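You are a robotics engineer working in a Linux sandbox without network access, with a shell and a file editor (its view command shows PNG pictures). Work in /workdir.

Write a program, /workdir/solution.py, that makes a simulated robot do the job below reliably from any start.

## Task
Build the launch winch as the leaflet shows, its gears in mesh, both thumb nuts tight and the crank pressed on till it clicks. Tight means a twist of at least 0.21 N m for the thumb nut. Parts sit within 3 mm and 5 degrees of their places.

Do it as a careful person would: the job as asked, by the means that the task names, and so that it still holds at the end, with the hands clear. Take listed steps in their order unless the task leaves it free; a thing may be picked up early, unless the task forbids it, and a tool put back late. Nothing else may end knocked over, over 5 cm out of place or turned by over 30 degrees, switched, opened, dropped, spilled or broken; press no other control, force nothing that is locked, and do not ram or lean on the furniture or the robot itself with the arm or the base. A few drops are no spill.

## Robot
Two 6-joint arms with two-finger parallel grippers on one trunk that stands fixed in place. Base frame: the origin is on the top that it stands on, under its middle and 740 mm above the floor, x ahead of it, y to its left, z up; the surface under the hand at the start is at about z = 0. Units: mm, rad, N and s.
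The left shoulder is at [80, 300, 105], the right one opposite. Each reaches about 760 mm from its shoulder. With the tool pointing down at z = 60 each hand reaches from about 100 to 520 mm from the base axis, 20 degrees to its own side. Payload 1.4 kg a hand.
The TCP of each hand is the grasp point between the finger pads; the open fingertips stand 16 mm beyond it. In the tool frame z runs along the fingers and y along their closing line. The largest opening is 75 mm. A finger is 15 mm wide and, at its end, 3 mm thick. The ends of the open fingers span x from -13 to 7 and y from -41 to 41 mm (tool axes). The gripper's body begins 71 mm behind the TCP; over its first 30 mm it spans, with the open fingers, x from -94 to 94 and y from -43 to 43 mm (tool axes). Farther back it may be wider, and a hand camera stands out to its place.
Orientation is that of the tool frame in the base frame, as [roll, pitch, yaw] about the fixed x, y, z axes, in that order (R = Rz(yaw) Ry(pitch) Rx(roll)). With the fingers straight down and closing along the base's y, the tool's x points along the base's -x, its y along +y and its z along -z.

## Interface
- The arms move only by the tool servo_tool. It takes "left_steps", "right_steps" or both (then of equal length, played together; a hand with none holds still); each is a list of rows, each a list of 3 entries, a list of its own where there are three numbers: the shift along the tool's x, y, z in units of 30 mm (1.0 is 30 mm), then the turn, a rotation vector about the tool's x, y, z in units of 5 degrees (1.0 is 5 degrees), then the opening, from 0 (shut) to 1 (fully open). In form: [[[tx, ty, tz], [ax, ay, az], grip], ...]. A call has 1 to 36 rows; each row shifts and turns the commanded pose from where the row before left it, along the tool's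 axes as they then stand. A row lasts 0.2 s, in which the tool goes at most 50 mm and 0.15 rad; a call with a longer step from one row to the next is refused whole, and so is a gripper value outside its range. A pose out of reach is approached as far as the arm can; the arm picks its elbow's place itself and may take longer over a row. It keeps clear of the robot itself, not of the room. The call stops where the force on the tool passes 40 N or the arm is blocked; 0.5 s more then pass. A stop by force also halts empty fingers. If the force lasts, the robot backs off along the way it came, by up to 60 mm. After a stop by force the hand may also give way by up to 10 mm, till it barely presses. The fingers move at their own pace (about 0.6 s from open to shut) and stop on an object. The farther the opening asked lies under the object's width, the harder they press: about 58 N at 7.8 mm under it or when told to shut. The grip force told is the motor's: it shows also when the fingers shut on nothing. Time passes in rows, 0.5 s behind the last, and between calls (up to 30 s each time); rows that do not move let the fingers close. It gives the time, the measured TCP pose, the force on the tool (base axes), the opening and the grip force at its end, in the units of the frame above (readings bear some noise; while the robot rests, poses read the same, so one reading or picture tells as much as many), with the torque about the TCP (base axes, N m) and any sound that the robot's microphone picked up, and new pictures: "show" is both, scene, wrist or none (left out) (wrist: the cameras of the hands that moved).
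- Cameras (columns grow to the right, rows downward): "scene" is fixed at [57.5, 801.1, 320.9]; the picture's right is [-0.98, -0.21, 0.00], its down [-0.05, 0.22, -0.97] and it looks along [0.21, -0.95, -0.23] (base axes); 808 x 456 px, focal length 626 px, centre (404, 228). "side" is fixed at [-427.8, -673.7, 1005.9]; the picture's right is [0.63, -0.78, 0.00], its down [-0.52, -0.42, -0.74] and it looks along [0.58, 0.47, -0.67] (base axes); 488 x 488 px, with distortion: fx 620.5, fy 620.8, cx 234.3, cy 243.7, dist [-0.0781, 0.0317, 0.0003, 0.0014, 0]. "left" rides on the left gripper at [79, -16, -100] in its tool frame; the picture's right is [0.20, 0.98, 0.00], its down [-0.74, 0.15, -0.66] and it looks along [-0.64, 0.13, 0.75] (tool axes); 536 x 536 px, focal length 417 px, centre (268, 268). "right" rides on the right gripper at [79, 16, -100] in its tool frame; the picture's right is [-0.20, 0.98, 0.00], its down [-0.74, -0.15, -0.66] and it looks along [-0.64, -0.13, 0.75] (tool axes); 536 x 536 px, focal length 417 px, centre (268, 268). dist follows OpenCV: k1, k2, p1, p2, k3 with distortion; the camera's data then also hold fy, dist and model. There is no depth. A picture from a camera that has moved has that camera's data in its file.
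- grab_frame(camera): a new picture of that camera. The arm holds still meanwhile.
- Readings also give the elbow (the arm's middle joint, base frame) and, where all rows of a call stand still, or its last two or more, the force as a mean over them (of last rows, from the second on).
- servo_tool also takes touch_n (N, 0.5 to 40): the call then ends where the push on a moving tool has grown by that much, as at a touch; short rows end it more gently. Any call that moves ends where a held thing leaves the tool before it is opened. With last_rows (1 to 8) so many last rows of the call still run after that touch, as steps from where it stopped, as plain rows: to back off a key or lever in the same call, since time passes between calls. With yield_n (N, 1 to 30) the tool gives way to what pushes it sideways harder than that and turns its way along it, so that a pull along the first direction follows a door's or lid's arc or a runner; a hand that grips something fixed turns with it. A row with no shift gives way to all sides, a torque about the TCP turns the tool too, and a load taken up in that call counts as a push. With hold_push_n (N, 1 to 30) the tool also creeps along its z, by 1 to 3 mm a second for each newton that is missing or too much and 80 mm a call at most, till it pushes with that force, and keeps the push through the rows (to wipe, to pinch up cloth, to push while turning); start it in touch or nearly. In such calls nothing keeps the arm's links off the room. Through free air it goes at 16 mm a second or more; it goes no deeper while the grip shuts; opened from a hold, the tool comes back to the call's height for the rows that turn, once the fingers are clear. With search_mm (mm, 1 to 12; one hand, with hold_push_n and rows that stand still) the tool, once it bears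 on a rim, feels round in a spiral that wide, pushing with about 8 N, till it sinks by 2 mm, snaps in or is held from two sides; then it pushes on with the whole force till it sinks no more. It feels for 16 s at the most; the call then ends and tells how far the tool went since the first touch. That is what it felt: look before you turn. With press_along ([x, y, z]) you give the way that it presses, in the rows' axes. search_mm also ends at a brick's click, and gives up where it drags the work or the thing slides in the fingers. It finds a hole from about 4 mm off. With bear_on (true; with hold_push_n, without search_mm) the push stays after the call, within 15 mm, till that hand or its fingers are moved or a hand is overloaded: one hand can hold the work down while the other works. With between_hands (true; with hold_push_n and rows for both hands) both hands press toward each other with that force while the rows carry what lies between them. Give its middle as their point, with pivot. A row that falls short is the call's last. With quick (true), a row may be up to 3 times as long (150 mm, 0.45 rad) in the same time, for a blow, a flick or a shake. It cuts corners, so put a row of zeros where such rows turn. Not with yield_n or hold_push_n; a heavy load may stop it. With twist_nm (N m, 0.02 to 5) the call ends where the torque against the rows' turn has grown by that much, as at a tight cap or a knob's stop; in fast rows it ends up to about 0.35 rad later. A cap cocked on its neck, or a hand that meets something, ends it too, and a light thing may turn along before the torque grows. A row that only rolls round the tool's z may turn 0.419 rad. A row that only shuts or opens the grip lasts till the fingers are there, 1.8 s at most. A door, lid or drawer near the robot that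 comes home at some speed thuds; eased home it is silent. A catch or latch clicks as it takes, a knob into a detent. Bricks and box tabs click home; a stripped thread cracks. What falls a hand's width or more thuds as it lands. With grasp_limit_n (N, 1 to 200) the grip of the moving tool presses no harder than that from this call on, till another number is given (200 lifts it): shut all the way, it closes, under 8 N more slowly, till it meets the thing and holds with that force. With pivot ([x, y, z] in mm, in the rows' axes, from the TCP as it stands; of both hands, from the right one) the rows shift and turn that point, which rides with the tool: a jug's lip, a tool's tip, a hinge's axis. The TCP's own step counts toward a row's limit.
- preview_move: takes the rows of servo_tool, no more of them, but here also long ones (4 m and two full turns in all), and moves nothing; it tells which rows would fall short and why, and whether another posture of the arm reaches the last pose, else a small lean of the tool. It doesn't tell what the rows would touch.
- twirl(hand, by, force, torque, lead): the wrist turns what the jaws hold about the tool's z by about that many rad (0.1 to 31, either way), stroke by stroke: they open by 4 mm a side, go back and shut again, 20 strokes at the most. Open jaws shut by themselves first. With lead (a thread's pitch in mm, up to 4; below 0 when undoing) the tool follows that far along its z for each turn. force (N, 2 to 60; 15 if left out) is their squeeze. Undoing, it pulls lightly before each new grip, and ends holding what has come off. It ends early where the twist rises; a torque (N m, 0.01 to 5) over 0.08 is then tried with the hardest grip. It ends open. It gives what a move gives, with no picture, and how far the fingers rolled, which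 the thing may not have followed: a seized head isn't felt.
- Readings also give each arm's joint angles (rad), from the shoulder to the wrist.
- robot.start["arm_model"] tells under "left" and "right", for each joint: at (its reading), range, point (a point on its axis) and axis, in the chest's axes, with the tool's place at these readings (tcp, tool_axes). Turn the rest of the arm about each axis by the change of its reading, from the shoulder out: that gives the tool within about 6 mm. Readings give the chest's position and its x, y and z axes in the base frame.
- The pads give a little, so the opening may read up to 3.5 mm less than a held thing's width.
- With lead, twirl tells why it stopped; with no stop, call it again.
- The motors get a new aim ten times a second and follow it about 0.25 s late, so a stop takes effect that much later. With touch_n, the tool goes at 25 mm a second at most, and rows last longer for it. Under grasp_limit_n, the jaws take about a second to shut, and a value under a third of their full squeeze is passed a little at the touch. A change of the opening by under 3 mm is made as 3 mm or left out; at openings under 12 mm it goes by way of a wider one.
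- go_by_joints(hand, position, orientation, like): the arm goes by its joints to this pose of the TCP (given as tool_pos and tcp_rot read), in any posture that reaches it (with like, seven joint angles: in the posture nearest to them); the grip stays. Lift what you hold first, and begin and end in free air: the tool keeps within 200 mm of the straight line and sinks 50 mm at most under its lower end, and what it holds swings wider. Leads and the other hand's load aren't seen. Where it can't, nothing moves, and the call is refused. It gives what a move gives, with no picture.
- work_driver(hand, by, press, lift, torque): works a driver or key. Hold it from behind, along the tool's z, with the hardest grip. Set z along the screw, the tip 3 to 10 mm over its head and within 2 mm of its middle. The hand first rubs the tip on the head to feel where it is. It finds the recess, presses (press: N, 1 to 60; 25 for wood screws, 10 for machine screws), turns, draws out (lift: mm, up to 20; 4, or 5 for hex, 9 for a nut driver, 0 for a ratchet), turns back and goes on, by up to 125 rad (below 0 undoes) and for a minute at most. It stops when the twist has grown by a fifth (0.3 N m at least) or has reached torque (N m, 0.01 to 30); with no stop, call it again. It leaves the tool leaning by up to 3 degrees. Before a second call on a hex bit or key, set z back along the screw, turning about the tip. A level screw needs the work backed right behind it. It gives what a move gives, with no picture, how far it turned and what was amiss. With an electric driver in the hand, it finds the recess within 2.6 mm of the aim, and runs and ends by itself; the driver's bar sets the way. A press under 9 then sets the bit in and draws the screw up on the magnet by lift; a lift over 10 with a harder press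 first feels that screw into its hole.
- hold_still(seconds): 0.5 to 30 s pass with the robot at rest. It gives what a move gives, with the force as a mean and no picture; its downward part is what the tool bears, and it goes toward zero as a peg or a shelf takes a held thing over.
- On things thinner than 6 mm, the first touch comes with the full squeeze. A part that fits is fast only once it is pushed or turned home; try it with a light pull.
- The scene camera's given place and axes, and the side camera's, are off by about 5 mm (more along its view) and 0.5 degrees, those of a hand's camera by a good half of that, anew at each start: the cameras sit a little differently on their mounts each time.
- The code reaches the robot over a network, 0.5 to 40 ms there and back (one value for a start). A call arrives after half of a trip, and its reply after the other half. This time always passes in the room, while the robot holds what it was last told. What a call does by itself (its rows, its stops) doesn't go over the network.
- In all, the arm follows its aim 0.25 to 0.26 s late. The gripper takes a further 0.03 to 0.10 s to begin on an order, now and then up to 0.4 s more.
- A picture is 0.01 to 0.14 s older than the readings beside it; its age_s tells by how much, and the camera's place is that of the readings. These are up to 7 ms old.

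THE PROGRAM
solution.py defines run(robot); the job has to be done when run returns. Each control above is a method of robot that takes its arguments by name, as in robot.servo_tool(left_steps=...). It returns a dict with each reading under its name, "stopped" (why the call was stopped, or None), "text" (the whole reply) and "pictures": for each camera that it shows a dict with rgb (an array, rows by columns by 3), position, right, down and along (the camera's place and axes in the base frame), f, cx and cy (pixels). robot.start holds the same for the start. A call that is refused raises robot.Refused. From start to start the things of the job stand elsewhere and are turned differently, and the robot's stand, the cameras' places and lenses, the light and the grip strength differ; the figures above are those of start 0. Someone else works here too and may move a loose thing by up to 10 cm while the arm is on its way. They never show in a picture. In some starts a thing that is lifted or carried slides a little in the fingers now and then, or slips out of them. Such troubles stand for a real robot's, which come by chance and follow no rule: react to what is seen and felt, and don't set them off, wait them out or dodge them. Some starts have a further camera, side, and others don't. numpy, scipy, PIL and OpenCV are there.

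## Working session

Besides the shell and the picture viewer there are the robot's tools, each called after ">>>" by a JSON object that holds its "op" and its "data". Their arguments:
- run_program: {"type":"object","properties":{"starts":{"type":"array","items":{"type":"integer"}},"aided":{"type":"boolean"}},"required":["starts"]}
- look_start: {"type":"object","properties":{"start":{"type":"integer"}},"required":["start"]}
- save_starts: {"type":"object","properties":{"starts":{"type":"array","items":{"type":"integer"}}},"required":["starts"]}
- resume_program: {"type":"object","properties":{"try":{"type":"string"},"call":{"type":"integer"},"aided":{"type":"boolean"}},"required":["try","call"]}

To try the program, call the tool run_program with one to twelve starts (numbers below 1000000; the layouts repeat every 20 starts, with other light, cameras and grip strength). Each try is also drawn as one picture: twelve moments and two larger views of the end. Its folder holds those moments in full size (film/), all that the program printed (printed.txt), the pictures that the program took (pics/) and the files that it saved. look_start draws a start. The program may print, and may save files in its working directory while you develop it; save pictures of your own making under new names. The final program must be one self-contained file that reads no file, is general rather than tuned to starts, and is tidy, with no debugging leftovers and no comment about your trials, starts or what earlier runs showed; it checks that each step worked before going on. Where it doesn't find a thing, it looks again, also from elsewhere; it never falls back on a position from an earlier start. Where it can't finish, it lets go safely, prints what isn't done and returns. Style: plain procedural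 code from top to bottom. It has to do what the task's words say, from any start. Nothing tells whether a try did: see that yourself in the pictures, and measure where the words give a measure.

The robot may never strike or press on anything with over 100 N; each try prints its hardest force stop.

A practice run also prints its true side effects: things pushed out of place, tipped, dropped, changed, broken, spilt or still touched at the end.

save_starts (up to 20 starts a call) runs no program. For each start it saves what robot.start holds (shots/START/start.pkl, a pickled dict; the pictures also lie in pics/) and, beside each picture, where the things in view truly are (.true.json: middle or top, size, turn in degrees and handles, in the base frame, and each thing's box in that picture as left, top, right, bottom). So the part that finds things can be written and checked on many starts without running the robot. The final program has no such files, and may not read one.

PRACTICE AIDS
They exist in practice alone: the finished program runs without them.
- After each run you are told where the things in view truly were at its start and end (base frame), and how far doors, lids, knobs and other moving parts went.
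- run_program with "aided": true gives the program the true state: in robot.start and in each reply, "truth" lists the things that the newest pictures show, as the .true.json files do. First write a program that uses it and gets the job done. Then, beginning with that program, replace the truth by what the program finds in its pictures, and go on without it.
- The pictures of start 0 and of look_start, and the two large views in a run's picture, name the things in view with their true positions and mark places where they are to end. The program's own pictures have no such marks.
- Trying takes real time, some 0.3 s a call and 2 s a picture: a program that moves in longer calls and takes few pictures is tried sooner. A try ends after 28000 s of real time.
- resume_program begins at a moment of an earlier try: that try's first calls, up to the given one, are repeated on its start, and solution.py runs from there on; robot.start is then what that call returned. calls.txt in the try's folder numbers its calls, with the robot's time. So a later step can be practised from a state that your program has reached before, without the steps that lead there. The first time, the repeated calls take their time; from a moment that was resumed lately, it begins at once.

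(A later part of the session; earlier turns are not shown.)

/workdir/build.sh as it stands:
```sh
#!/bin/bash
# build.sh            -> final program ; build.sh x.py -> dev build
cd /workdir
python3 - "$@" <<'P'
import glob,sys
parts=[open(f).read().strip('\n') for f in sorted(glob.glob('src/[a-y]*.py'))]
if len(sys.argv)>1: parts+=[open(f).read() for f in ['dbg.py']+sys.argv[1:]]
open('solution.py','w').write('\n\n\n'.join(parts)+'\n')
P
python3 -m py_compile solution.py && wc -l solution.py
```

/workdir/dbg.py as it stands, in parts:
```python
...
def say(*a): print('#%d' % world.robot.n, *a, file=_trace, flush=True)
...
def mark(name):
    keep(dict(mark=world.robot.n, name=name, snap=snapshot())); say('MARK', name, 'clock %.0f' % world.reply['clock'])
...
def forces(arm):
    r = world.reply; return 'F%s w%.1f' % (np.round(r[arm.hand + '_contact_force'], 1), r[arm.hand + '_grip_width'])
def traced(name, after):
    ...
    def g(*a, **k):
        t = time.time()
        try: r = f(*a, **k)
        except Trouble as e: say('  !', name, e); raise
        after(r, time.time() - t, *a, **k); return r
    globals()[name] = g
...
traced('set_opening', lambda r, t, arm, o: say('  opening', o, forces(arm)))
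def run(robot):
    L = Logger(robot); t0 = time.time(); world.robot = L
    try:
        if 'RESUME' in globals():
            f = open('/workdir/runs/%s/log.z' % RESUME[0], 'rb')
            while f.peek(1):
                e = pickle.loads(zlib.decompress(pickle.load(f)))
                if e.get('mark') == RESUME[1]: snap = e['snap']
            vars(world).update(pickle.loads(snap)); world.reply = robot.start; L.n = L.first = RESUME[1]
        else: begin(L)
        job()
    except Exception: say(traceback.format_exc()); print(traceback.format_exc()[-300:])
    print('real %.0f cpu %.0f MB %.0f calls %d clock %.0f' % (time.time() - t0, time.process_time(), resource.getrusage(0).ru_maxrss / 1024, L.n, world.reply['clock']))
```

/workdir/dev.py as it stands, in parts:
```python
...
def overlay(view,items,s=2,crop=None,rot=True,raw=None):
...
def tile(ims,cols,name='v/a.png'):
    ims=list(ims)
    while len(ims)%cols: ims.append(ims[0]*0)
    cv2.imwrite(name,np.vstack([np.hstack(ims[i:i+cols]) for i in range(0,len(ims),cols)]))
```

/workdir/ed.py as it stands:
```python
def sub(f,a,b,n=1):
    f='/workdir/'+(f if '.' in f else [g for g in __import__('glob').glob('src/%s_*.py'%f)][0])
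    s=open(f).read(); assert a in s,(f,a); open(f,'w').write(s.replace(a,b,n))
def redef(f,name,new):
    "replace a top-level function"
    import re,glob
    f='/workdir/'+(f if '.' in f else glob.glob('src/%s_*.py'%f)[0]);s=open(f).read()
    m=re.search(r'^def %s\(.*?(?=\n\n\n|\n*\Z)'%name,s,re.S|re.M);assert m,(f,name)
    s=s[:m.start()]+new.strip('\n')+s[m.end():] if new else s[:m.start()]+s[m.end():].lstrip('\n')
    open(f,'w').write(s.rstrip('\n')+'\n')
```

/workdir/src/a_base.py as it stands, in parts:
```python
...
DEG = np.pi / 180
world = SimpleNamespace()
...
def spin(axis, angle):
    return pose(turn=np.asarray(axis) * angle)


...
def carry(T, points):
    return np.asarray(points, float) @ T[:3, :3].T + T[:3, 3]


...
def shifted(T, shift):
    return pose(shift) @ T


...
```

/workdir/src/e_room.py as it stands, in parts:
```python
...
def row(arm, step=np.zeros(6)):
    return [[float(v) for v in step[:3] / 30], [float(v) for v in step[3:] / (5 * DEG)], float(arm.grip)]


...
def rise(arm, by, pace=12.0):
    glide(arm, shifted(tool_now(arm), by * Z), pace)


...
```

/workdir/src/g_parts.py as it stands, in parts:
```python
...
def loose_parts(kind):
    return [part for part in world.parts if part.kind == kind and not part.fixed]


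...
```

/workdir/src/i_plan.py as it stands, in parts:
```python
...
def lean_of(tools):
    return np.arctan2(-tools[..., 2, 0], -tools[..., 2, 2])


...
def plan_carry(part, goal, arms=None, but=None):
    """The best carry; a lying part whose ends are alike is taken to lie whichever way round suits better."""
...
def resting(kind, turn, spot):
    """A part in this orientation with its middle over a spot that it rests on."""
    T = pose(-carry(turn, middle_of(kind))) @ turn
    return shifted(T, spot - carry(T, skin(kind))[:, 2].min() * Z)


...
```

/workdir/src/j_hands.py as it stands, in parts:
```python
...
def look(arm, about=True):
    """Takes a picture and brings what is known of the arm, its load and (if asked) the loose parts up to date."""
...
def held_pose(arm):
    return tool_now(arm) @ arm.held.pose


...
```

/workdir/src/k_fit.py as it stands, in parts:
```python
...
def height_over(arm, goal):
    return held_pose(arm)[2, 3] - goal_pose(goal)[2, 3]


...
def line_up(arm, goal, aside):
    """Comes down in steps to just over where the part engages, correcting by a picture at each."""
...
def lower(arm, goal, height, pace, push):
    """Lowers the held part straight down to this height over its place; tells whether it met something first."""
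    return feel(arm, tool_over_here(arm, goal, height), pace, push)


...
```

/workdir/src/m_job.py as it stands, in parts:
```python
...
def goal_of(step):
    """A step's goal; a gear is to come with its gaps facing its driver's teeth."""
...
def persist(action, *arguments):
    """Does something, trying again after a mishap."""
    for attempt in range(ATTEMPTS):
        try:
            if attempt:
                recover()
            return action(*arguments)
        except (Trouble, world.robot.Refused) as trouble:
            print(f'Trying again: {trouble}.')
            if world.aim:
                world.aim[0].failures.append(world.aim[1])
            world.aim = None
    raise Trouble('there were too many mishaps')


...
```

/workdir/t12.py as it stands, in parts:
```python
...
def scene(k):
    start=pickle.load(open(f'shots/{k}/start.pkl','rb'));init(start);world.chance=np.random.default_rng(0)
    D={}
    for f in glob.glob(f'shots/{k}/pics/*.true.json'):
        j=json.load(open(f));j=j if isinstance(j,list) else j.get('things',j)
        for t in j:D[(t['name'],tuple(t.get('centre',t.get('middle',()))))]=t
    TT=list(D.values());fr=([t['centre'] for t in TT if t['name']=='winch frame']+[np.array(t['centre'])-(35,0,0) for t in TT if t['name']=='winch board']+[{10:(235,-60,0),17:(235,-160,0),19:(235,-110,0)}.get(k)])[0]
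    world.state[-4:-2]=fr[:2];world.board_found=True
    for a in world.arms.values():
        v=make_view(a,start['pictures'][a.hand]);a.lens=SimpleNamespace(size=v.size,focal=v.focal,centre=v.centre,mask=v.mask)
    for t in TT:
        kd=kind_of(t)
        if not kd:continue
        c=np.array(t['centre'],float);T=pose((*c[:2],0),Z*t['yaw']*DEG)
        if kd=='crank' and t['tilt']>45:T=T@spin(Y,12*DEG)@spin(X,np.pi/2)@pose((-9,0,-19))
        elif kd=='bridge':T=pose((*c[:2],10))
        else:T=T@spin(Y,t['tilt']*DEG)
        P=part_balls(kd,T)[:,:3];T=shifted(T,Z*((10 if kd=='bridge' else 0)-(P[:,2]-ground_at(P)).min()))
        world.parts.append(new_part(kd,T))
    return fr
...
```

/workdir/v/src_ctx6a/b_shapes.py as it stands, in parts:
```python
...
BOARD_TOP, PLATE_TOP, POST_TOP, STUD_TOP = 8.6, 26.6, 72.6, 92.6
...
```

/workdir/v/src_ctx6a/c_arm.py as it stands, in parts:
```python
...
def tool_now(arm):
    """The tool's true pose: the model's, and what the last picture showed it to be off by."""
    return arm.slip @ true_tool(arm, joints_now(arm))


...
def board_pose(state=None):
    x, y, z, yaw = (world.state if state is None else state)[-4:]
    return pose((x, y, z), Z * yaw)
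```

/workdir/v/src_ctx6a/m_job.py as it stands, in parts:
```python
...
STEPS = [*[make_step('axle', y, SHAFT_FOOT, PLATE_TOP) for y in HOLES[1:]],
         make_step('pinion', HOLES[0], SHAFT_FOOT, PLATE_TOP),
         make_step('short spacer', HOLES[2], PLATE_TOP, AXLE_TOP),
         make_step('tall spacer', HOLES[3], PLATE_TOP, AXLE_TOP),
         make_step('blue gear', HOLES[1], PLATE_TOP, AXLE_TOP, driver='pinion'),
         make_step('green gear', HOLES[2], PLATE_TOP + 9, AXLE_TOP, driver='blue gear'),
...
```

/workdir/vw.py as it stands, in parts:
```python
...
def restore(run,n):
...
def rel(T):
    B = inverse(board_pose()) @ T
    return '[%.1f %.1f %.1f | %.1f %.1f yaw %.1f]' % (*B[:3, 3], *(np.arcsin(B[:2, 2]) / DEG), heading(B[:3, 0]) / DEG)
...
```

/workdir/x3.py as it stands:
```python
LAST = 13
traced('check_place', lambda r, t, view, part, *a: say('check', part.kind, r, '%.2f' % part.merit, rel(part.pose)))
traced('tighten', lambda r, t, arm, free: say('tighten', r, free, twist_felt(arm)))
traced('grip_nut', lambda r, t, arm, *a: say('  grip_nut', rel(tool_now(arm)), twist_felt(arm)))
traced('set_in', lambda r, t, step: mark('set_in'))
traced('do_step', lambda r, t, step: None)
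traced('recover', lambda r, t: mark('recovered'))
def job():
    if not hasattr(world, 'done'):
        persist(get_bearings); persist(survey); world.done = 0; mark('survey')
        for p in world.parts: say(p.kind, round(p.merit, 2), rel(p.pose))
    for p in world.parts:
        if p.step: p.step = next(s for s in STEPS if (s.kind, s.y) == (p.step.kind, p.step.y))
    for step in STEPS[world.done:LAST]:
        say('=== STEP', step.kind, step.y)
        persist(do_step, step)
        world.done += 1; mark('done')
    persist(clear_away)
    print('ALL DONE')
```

View /workdir/v/a.png

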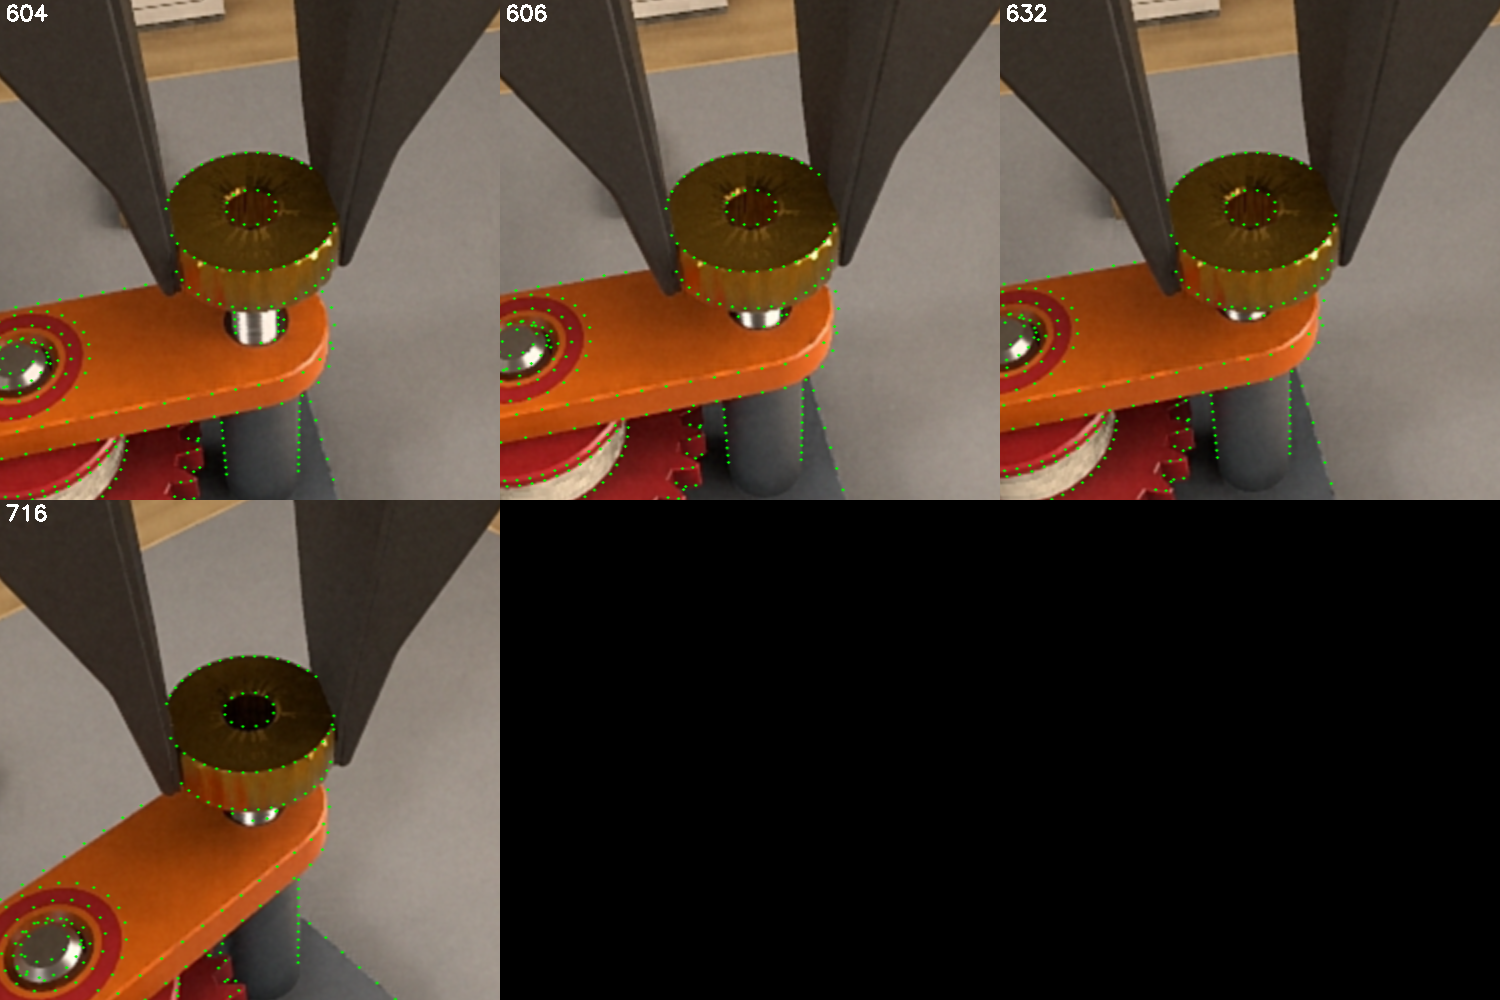

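```bash
cd /workdir && export OMP_NUM_THREADS=1; cat > t32.py <<'E'
from vw import *
ims=[]
for n in (604,716):
    arm,e=restore('018_start27',n);v=look(arm,False)
    B=[p for p in world.parts if p.kind=='bridge'][0];print(rel(B.pose))
    items=[('frame',board_pose()),('bridge',shifted(board_pose(),POST_TOP*Z)),(arm.held.kind,held_pose(arm))]
    ims.append(overlay(v,items,4,(carry(board_pose(),(0,-95,80)),800)))
tile(ims,2)
E
python3 t32.py
```

```text
[0.6 -1.1 72.5 | -0.4 -0.3 yaw 0.0]
[0.6 -1.1 72.5 | -0.4 -0.3 yaw 0.0]
```

View /workdir/v/a.png

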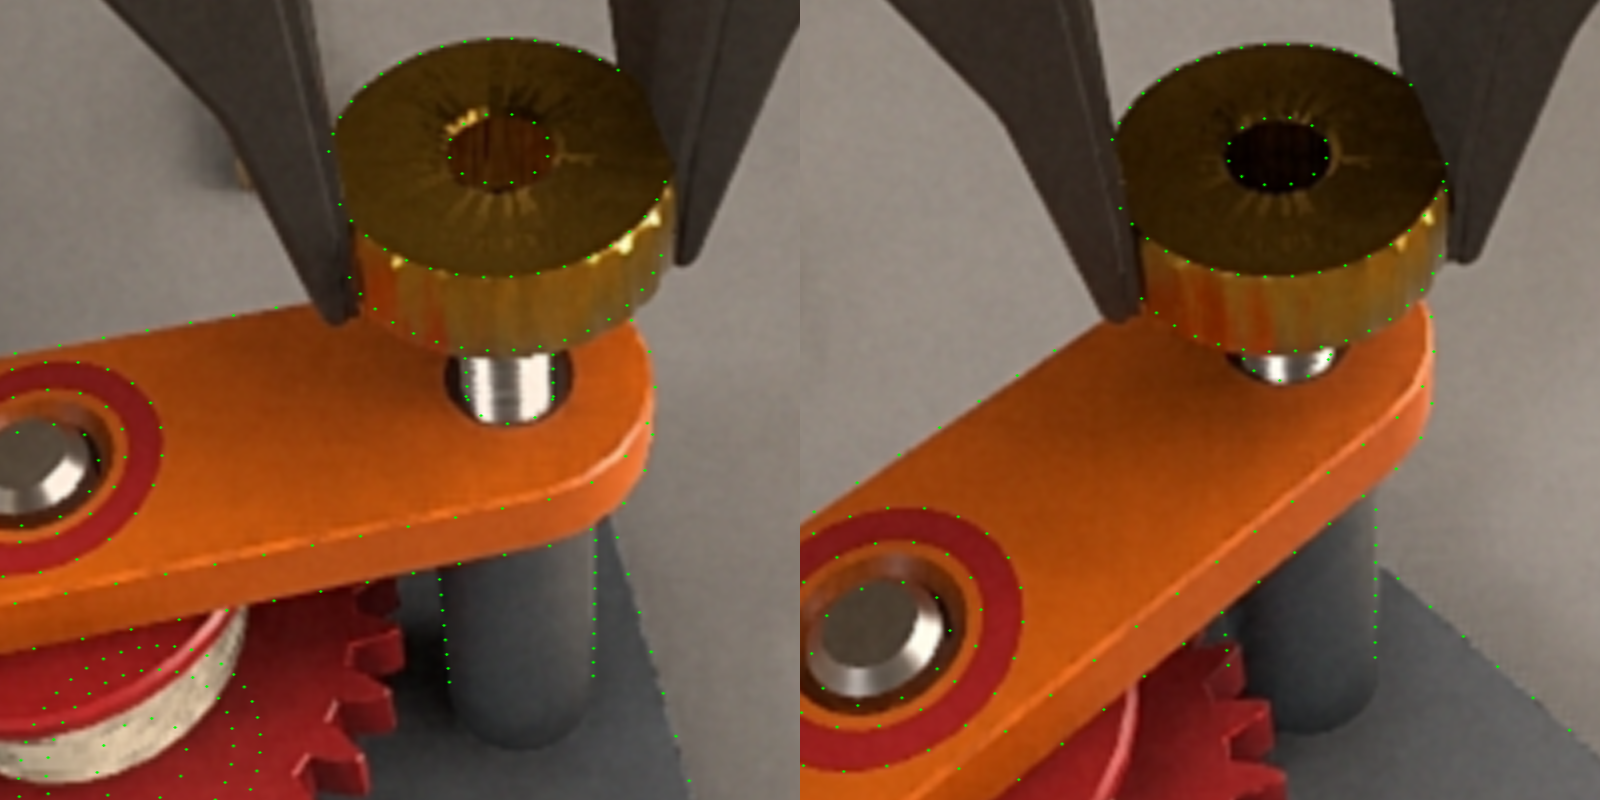

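```bash
cd /workdir && cat > t33.py <<'E'
import glob,re,collections
mouth={'axle':26.6,'pinion':26.6,'bridge':96.6,'nut':92.6,'crank':96.6}
res=collections.defaultdict(list);first=collections.Counter();tot=collections.Counter()
for f in sorted(glob.glob('runs/0[1-9][5-9]_start*/trace.txt')+glob.glob('runs/0[2-9]*_start*/trace.txt')):
    kind=None;pend=False;seq=[]
    for l in open(f):
        if '=== STEP' in l:
            w=l.split()[3:];kind=' '.join(w[:-1]);y=float(w[-1])
        if 'feel 1.5 6' in l: pend=True
        elif pend and 'held' in l:
            pend=False;v=[float(x) for x in re.search(r'held [\d.]+ \[([^|]*)',l).group(1).split()]
            seq.append('%.1f(%.1f,%.1f)'%(v[2]-mouth.get(kind,82.6),v[0],v[1]-y))
        if 'MARK engage' in l or '! engage' in l:
            tot[kind]+=1
            if len(seq)>1: print(f[5:-10],kind,' '.join(seq))
            else: first[kind]+=1
            seq=[]
print({k:(first[k],tot[k]) for k in tot})
E
python3 t33.py
```

```text
015_start13 tall spacer -0.9(2.1,-0.2) -6.2(0.2,0.1)
015_start5 pinion 0.2(-0.9,1.3) -3.3(0.4,-0.1) -6.6(0.7,0.2)
015_start5 green gear 0.2(0.1,-1.1) 0.7(0.7,-1.4) -8.5(0.6,1.2)
015_start8 short spacer -1.3(1.2,0.2) -6.0(0.5,0.1)
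015_start8 nut 1.6(1.2,0.2) -3.4(-1.1,-0.7)
017_start22 pinion -0.7(-2.8,-2.0) -6.8(0.6,-0.3)
017_start22 short spacer -1.5(0.2,0.8) -6.6(0.6,0.8)
017_start22 drum -1.4(2.1,0.2) -6.0(0.9,-0.1)
017_start22 crank 1.1(0.4,-1.1) -4.5(0.2,1.0)
017_start33 pinion -1.9(-1.0,-1.2) -1.8(-2.0,-1.0) -6.6(1.3,-0.5)
017_start33 crank 3.1(1.5,-1.2) 2.8(0.6,-1.1) 2.9(1.8,-0.3) -5.8(-1.2,1.4)
017_start39 drum -0.8(0.5,-0.6) -6.8(0.1,-0.6)
017_start39 nut 0.5(0.3,-0.5) -4.5(0.2,0.6)
017_start39 nut -0.7(-0.7,-0.5) -0.6(-0.3,-0.3) -0.6(0.7,-1.0) -0.5(-1.8,0.5) -0.3(-1.2,-1.7) -5.1(0.7,0.7)
017_start39 crank 6.8(2.3,-0.6) 4.3(0.4,-0.4) 6.0(3.0,-0.3) -5.1(-1.1,0.9)
017_start39 crank -3.1(0.0,-1.1) -2.8(0.0,-0.5) -3.4(0.8,0.1) -3.2(0.4,-0.7) -2.0(-1.2,-1.1) -2.5(-0.1,-0.3)
017_start39 crank 0.6(-0.5,-2.6) 0.4(0.2,-1.6) 0.3(4.9,0.9) 0.8(0.1,-9.1) -0.9(-2.0,-0.5) -2.4(-1.1,1.2)
018_start26 drum -1.4(0.4,0.6) -6.4(0.2,0.2)
018_start26 nut -1.1(-0.6,0.4) -4.6(0.7,-0.8)
018_start27 tall spacer -2.2(1.5,0.2) -3.8(0.7,-0.1)
018_start27 drum -0.8(2.6,-2.5) -8.0(-0.6,1.6)
018_start27 nut -1.4(-0.1,-0.6) -1.6(-0.7,0.1) -1.5(0.8,0.7) -1.7(0.4,0.9) -1.7(-1.5,-1.3) -1.4(0.0,0.0) -1.5(0.9,0.6) -1.6(-0.4,-1.3) -1.6(-2.3,0.2)
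018_start30 green gear -1.0(0.8,0.0) -7.4(-0.2,0.0)
018_start31 short spacer -2.6(-1.0,0.7) -7.4(0.2,-1.3)
018_start31 tall spacer 0.0(0.2,-1.2) -5.6(0.4,0.1)
018_start31 blue gear -0.4(-0.5,-1.1) -6.6(-0.2,-0.6)
018_start35 drum -1.0(0.2,0.8) -7.1(0.1,0.3)
018_start35 nut -0.5(-0.5,-0.3) -0.4(-1.5,-0.5) -4.5(0.3,0.2)
018_start37 blue gear -0.5(0.8,-0.3) -7.5(-0.3,-0.8)
{'axle': (65, 65), 'pinion': (16, 19), 'short spacer': (14, 17), 'tall spacer': (14, 17), 'blue gear': (16, 18), 'green gear': (15, 17), 'drum': (10, 15), 'bridge': (14, 14), 'nut': (16, 22), 'crank': (4, 9)}
```

```bash
cd /workdir; grep -l "search_mm" runs/*/solution.py | head
```

```text
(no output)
```

```bash
cd /workdir && export OMP_NUM_THREADS=1; sed -i 's/part_balls(kd,T)\[:,:3\]/carry(T,skin(kd))/' t12.py; cat t12.py; cat > t34.py <<'E'
from vw import *
arm,e=restore('018_start21',649);v=look(arm)
for a in world.arms.values(): a.failures=[]
c=loose_parts('crank')[0];goal=goal_of(STEPS[-1])
def rep(c):
    t=time.time();p=plan_carry(c,goal)
    return p and '%s %.1f lean %.0f w%.0f'%(p.arm.hand[0],p.cost,lean_of(p.tool)/DEG,p.hold.width)
print(rel(c.pose),rep(c))
for xy in ((-12,-176),(-48,-220),(60,-200),(70,150)):
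    out=[]
    for yaw in range(0,360,45):
        c.pose=resting('crank',spin(Z,yaw*DEG)@spin(Y,33.5*DEG),carry(board_pose(),(*xy,BOARD_TOP)));out.append(rep(c))
    print(xy,out)
E
python3 t34.py
```

```text
from bench import *
def scene(k):
    start=pickle.load(open(f'shots/{k}/start.pkl','rb'));init(start);world.chance=np.random.default_rng(0)
    D={}
    for f in glob.glob(f'shots/{k}/pics/*.true.json'):
        j=json.load(open(f));j=j if isinstance(j,list) else j.get('things',j)
        for t in j:D[(t['name'],tuple(t.get('centre',t.get('middle',()))))]=t
    TT=list(D.values());fr=([t['centre'] for t in TT if t['name']=='winch frame']+[np.array(t['centre'])-(35,0,0) for t in TT if t['name']=='winch board']+[{10:(235,-60,0),17:(235,-160,0),19:(235,-110,0)}.get(k)])[0]
    world.state[-4:-2]=fr[:2];world.board_found=True
    for a in world.arms.values():
        v=make_view(a,start['pictures'][a.hand]);a.lens=SimpleNamespace(size=v.size,focal=v.focal,centre=v.centre,mask=v.mask)
    for t in TT:
        kd=kind_of(t)
        if not kd:continue
        c=np.array(t['centre'],float);T=pose((*c[:2],0),Z*t['yaw']*DEG)
        if kd=='crank' and t['tilt']>45:T=T@spin(Y,12*DEG)@spin(X,np.pi/2)@pose((-9,0,-19))
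        elif kd=='bridge':T=pose((*c[:2],10))
        else:T=T@spin(Y,t['tilt']*DEG)
        P=carry(T,skin(kd));T=shifted(T,Z*((10 if kd=='bridge' else 0)-(P[:,2]-ground_at(P)).min()))
        world.parts.append(new_part(kd,T))
    return fr
def solve(p,g):
    out=''
    for _ in range(4):
        pl=plan_carry(p,g)
        if not pl or pl.cost>UNCLEAR: pl=min(filter(None,(pl,best_relay(p,g))),key=lambda e:e.cost,default=None)
        if not pl: break
        if pl.goal is g: return out+'%s%.0f/%.1f'%(pl.arm.hand[0],lean_of(pl.tool)/DEG,pl.cost),pl
        T=goal_pose(pl.goal);tilt=np.arccos(T[2,2])/DEG;out+='%s%.0f/%.0f>t%.0f>'%(pl.arm.hand[0],lean_of(pl.tool)/DEG,pl.cost,tilt)
        p.pose=pose((*T[:2,3],BOARD_TOP)) if tilt<SETTLES.get(p.kind,0)+1 else T
    return out+'FAIL',None
def fix(p,step,g): p.pose=goal_pose(g);p.fixed=True;p.step=step
def layout(k):
    fr=scene(k);t=time.time();out=[]
    for step in STEPS:
        g=goal_of(step);P=sorted(loose_parts(step.kind),key=lambda p:np.linalg.norm(p.pose[:3,3]-goal_pose(g)[:3,3]))
        if not P:out.append(step.kind[:5]+'?');p=new_part(step.kind,goal_pose(g));world.parts.append(p)
        else:
            p=P[0];s,pl=solve(p,g)
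            if '>' in s or not pl or pl.cost>5 or step.kind=='crank':out.append(step.kind[:5]+' '+s)
        fix(p,step,g)
        if step.kind=='nut':
            try: a,y=best_sweep(p,carry(board_pose(),(0,step.y,BRIDGE_TOP)));out+=['sweep%d'%len(y)] if len(y)<17 else []
            except Trouble: out.append('SWEEP FAIL')
    return '%d %s %.0fs '%(k,fr[:2],time.time()-t)+' | '.join(out)
if __name__=='__main__':
    from multiprocessing import Pool
    for s in Pool(2).imap(layout,list(map(int,sys.argv[1:])) or range(20)): print(s)
[-12.2 -175.7 16.0 | -9.7 28.7 yaw 111.0] r 3.3 lean 7 w21
(-12, -176) ['r 3.0 lean 6 w21', 'r 5.2 lean 6 w13', 'r 4.6 lean 9 w21', 'r 3.2 lean 9 w21', 'r 3.2 lean 18 w21', 'r 3.5 lean -18 w21', 'r 2.9 lean -2 w21', 'r 2.9 lean -2 w21']
(-48, -220) ['r 3.0 lean -2 w21', 'r 3.1 lean 6 w21', 'r 3.2 lean 9 w21', 'r 3.1 lean 9 w21', 'r 3.2 lean 9 w21', 'r 3.1 lean -2 w21', 'r 2.9 lean -2 w21', 'r 2.9 lean 6 w21']
(60, -200) ['r 2.9 lean 6 w21', 'r 3.1 lean 6 w21', 'r 3.2 lean 9 w21', 'r 3.7 lean 9 w13', 'r 3.2 lean 18 w21', 'r 3.3 lean 9 w21', 'r 2.9 lean -2 w21', 'r 2.9 lean -2 w21']
(70, 150) ['l 3.0 lean 6 w21', 'l 3.0 lean -2 w21', 'r 3.4 lean 6 w21', 'r 3.4 lean 9 w21', 'r 3.2 lean 18 w21', 'l 3.1 lean 9 w21', 'l 3.4 lean 6 w21', 'r 3.1 lean -2 w21']
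```

```bash
cd /workdir && for s in 27 31 35; do echo == $s; awk '/=== STEP crank/{f=1} f' runs/018_start$s/trace.txt | grep -v "None\|feel\|glide\|follow\|opening" | awk '{k=$1" "$2; if (k!=l || $2!="plan") print; l=k}' | sed 's/slip \[[^]]*\]//; s/  */ /g; s/ inhand.*//' | cut -c1-120 | grep -v "look.*held" | head -40; done
```

```text
== 27
#866 === STEP crank 57.0
#866 plan crank [169.8 168.5 21.1 | 31.0 59.0 yaw 149.3] left cost 26.8 lean -11 1.1s
#868 look r pic 246 reg tool [147.0 204.1 82.9 | 26.5 -16.0 yaw 149.3] 4.8s
#868 plan crank [168.5 168.5 21.5 | 34.0 55.8 yaw 146.6] left cost 27.0 lean -14 1.2s
#868 relay ('left', '5.9', '[11.6 180.1 10.3 | 10.0 -0.2 yaw -1.4]') 6.9s
#871 look l pic 247 reg tool [161.1 222.4 66.9 | -8.1 -29.4 yaw -129.2] 3.3s
#871 ! pick_up the crank cannot be taken as it lies
#871 ! set_in the crank cannot be taken as it lies
#871 ! do_step the crank cannot be taken as it lies
#875 MARK recovered clock 1644
#875 plan crank [169.6 169.0 20.4 | 31.9 57.8 yaw 148.8] left cost 32.6 lean -6 0.9s
#875 relay ('right', '10.0', '[-9.1 -191.2 21.7 | -54.7 35.0 yaw -124.3]') 28.5s
#878 look r pic 248 reg tool [166.9 184.2 75.3 | 13.3 -12.1 yaw 150.3] 3.6s
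#878 plan crank [168.7 169.8 22.3 | 33.2 56.5 yaw 147.4] right cost 3.8 lean 18 1.0s
#887 MARK pick_up clock 1700
#889 MARK bring clock 1705
#895 look r pic 251 reg tool [-26.7 -185.5 69.1 | 13.3 12.3 yaw -124.6] 1.6s
#895 MARK put_down clock 1716
#895 plan crank [-14.2 -191.2 22.5 | -53.1 36.8 yaw -126.4] right cost 28.4 lean 29 1.1s
#895 relay ('right', '6.5', '[-48.4 -199.9 10.3 | 10.0 -0.2 yaw -1.2]') 5.4s
#897 look r pic 252 NOREG tool [-54.2 -182.5 68.2 | 19.9 -19.6 yaw 146.2] 1.9s
#897 plan crank [-15.2 -189.3 20.0 | -53.3 36.7 yaw -126.6] right cost 7.9 lean 27 0.9s
#906 MARK pick_up clock 1743
#908 MARK bring clock 1750
#914 look r pic 255 reg tool [-54.9 -180.5 92.4 | 51.9 12.4 yaw 8.7] 2.0s
#914 MARK put_down clock 1760
#914 plan crank [-49.0 -198.0 9.3 | 0.1 1.7 yaw 78.0] right cost 2.8 lean 10 0.8s
#916 look r pic 256 reg tool [-43.5 -171.0 87.5 | -0.0 -9.4 yaw 93.0] 2.5s
#916 plan crank [-48.9 -197.1 9.5 | 0.0 0.0 yaw 77.7] right cost 1.8 lean 8 0.2s
#925 MARK pick_up clock 1782
#927 MARK bring clock 1788
#939 MARK engage clock 1805
#942 MARK slide_home clock 1809
#945 look r pic 266 reg tool [-23.4 58.0 150.0 | 7.4 2.4 yaw -164.5] 1.4s
#945 check crank True 0.94 [-0.6 57.1 84.8 | -0.3 -0.1 yaw 179.6]
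#945 MARK set_in clock 1814
#948 look r pic 267 reg tool [-0.2 57.9 156.2 | 7.7 0.0 yaw 179.1] 1.4s
#950 look r pic 268 reg tool [-4.5 55.8 136.1 | 7.2 -0.3 yaw 179.2] 1.3s
#952 look r pic 269 reg tool [-0.4 56.6 124.0 | 8.2 -0.4 yaw 178.4] 1.4s
#954 HEARD heard: snap stopped in row 12 (right hand): the force on the
== 31
#693 === STEP crank 57.0
#693 plan crank [113.2 152.9 20.7 | -45.7 44.2 yaw -134.0] left cost 26.4 lean 27 1.5s
#695 look r pic 189 reg tool [111.4 131.4 79.9 | -8.4 29.9 yaw -73.2] 2.0s
#695 plan crank [113.6 152.8 21.0 | -46.0 44.0 yaw -133.8] left cost 26.2 lean 27 1.2s
#695 relay ('left', '5.6', '[71.6 159.9 10.3 | 10.0 0.3 yaw 1.6]') 5.9s
#698 look l pic 190 reg tool [74.0 164.0 66.7 | 22.5 -25.0 yaw 139.3] 4.4s
#698 plan crank [112.3 153.2 20.9 | -46.7 43.3 yaw -133.1] left cost 5.3 lean 35 0.9s
#706 MARK pick_up clock 1402
#708 MARK bring clock 1409
#714 look l pic 193 reg tool [92.9 159.3 85.5 | 1.4 -47.6 yaw -89.1] 3.5s
#714 MARK put_down clock 1420
#714 plan crank [70.1 160.3 9.1 | 0.2 0.2 yaw -13.6] left cost 2.7 lean 8 0.8s
#716 look l pic 194 reg tool [66.3 159.6 70.9 | 7.1 -2.3 yaw 167.1] 1.7s
#716 plan crank [70.2 160.0 8.0 | -0.0 -0.0 yaw -13.1] left cost 1.7 lean 8 0.2s
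#724 MARK pick_up clock 1443
#726 MARK bring clock 1447
#734 MARK engage clock 1459
#737 MARK slide_home clock 1464
#740 look l pic 202 reg tool [-1.0 57.2 130.5 | 5.4 -5.3 yaw 134.9] 1.5s
#740 check crank True 0.85 [-0.1 57.0 84.5 | -1.1 0.0 yaw -43.6]
#740 MARK set_in clock 1468
#743 look l pic 203 reg tool [0.7 59.1 158.1 | 0.4 -7.6 yaw 92.3] 1.7s
#745 look l pic 204 reg tool [-1.0 59.7 133.6 | -0.3 -7.4 yaw 91.6] 2.5s
#747 look l pic 205 reg tool [-2.0 59.0 125.1 | 0.2 -8.0 yaw 91.3] 1.8s
#749 HEARD heard: snap stopped in row 15 (left hand): the force on the 
#750 MARK done clock 1488
== 35
#708 === STEP crank 57.0
#708 plan crank [129.4 198.9 9.0 | -0.0 -0.0 yaw -61.4] left cost 2.7 lean 16 0.8s
#711 look l pic 172 reg tool [135.1 175.4 89.4 | 13.6 7.3 yaw -152.2] 3.3s
#711 plan crank [128.2 200.1 8.6 | -0.0 -0.1 yaw -59.8] left cost 2.0 lean 16 0.4s
#719 MARK pick_up clock 1355
#721 MARK bring clock 1360
#735 MARK engage clock 1379
#738 MARK slide_home clock 1384
#741 look l pic 183 reg tool [-22.0 47.0 153.6 | 7.9 -13.9 yaw 120.4] 2.0s
#741 check crank True 0.95 [-0.4 57.2 84.7 | -0.5 0.3 yaw -148.4]
#741 MARK set_in clock 1388
#744 look l pic 184 reg tool [-0.9 58.7 157.2 | 2.5 -7.4 yaw 105.9] 1.8s
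#746 look l pic 185 reg tool [-2.0 60.2 133.6 | 1.6 -7.0 yaw 105.7] 1.6s
#748 look l pic 186 reg tool [0.2 58.0 124.5 | 2.2 -7.8 yaw 105.4] 1.4s
#750 HEARD heard: snap stopped in row 17 (left hand): the force on the 
#751 MARK done clock 1406
```

```bash
cd /workdir && export OMP_NUM_THREADS=1 && (time python3 bench.py > v/bench_new.txt) 2>&1 | tail -4; cut -c1-150 v/bench_new.txt | head -50
```

```text
real	3m37.083s
user	6m48.627s
sys	0m5.091s
time/pic 1.70 pics 242
axle          near {'ok': 42, 'MISS': 2}  far {'ok': 29, 'MISS': 1}
pinion        near {'ok': 6, 'OFF': 1}  far {'ok': 17, 'MISS': 1, 'OFF': 3}
short spacer  near {'GHOST': 1}  far {'ok': 29, 'OFF': 4, 'GHOST': 3}
tall spacer   near {}  far {'ok': 21, 'OFF': 1, 'KIND': 4}
blue gear     near {'ok': 3}  far {'ok': 27, 'OFF': 2}
green gear    near {'ok': 5}  far {'MISS': 1, 'ok': 50}
drum          near {'ok': 5, 'OFF': 1}  far {'ok': 35, 'KIND': 11, 'MISS': 2, 'OFF': 2}
bridge        near {'ok': 11}  far {'ok': 109, 'MISS': 8, 'OFF': 2, 'GHOST': 1}
nut           near {'ok': 20}  far {'ok': 90, 'OFF': 2, 'GHOST': 1, 'MISS': 3}
crank         near {'MISS': 1, 'ok': 9, 'TILT': 1}  far {'ok': 56, 'TILT': 2, 'GHOST': 6, 'OFF': 6, 'MISS': 5}
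start2 #143 crank MISS d234 reg m0.00 [0. 0. 0.] tilt 0/91
start4 #23 nut GHOST d440 reg m0.74 [-162.  294.    7.] tilt 0/0
start4 #33 axle MISS d223 NOREG m0.00 [0. 0. 0.] tilt 0/0
start5 #20 crank GHOST d455 reg m0.63 [170. 151.  18.] tilt 0/0
start10 #34 short spacer GHOST d295 reg m0.66 [-56. 312.  18.] tilt 0/0
start10 #39 crank GHOST d312 reg m0.77 [72. 91. 19.] tilt 0/0
start10 #71 crank TILT d226 reg m0.77 [ 6. -3.  0.] tilt 141/91
start13 #5 crank GHOST d364 reg m0.67 [  48. -151.   28.] tilt 0/0
start13 #7 crank GHOST d382 reg m0.82 [  45. -163.   26.] tilt 0/0
start13 #153 pinion OFF d168 reg m0.72 [-1.  4. -1.] tilt 0/0
start13 #178 crank GHOST d299 reg m0.66 [  48. -139.   27.] tilt 0/0
start14 #7 short spacer GHOST d377 reg m0.59 [  35. -177.   18.] tilt 0/0
start14 #20 short spacer GHOST d419 reg m0.67 [-100.  313.   18.] tilt 0/0
start17 #25 drum OFF d223 reg m0.78 [-2.  2. -6.] tilt 0/0
start17 #163 crank GHOST d348 reg m0.58 [ 62. 225.  19.] tilt 0/0
start19 #26 axle MISS d193 NOREG m0.00 [0. 0. 0.] tilt 0/0
start19 #39 short spacer GHOST d230 reg m0.60 [-39. 298.  18.] tilt 0/0
```

```bash
cd /workdir && python3 - <<'E'
import sys; sys.path.insert(0,'/workdir')
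from ed import *
sub('m',"""        except (Trouble, world.robot.Refused) as trouble:""","""        except (Trouble, world.robot.Refused, ValueError, cv2.error) as trouble:""")
sub('dbg.py',"        except Trouble as e: say('  !', name, e); raise","        except Trouble as e: say('  !', name, e); raise\n        except (ValueError, cv2.error): say('  ! BUG', traceback.format_exc()); raise")
sub('dbg.py',"def run(robot):\n","def print(*a, **k):\n    import builtins\n    builtins.print(*(a if k else [' '.join(map(str, a)).replace('Trying again: ', '').replace('the arm was stopped: stopped in', '')[:70]]), **k)\ndef run(robot):\n")
E
cat > x4.py <<'E'
exec(open('/workdir/x3.py').read())
_dice = np.random.default_rng(int(time.time() * 1000) % 100000 + os.getpid())
_send, _bring, _engage, _dropped = send, bring, engage, set()
def bring(arm, goal):
    global send
    p = 0.35 if arm.held.kind in ('axle', 'nut') else 0.6
    key = (world.done, goal.entry > 0)
    if key not in _dropped and _dice.random() < p * (1 if goal.entry else 0.5):
        def dropping(arm, rows, **o):
            global send
            if not arm.held: return _send(arm, rows, **o)
            send = _send; k = int(_dice.integers(2, max(len(rows) - 1, 3))); g = (arm.held.hold.width + 14) / 75
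            _send(arm, rows[:k] + [[r[0], r[1], g] for r in rows[k:k + 2]] + [[[0, 0, 0], [0, 0, 0], g]] * 2 + [row(arm)] * 3)
            say('DROP', arm.held.kind, rel(held_pose(arm)), 'row', k, 'of', len(rows))
            return 'DROP'
        send = dropping
    _dropped.add(key)
    try: return _bring(arm, goal)
    finally: send = _send
def engage(arm, goal):
    if arm.held.kind in ('nut', 'crank') and ('s', world.done) not in _dropped:
        _dropped.add(('s', world.done)); a = _dice.uniform(0, 6.28)
        line_up(arm, goal, (2.5 * np.cos(a), 2.5 * np.sin(a)))
        lower(arm, goal, goal.entry - 5, 1.5, 6); look(arm, about=False)
        t = world.reply['clock']
        send(arm, [row(arm)] * 2, hold_push_n=8, search_mm=4, press_along=[float(v) for v in -tool_now(arm)[2, :3]])
        say('SEARCH %.1fs' % (world.reply['clock'] - t), rel(held_pose(arm)), forces(arm), world.reply['stopped'], world.reply['text'][:300].replace('\n', ' '))
        look(arm, about=False)
        if height_over(arm, goal) < goal.entry - 0.58 * min(6.0, goal.entry): return mark('engage')
        rise(arm, 11, 6); look(arm, about=False)
    return _engage(arm, goal)
E
./build.sh x4.py; cp -r src v/src_ctx7a
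```

```text
2568 solution.py
```

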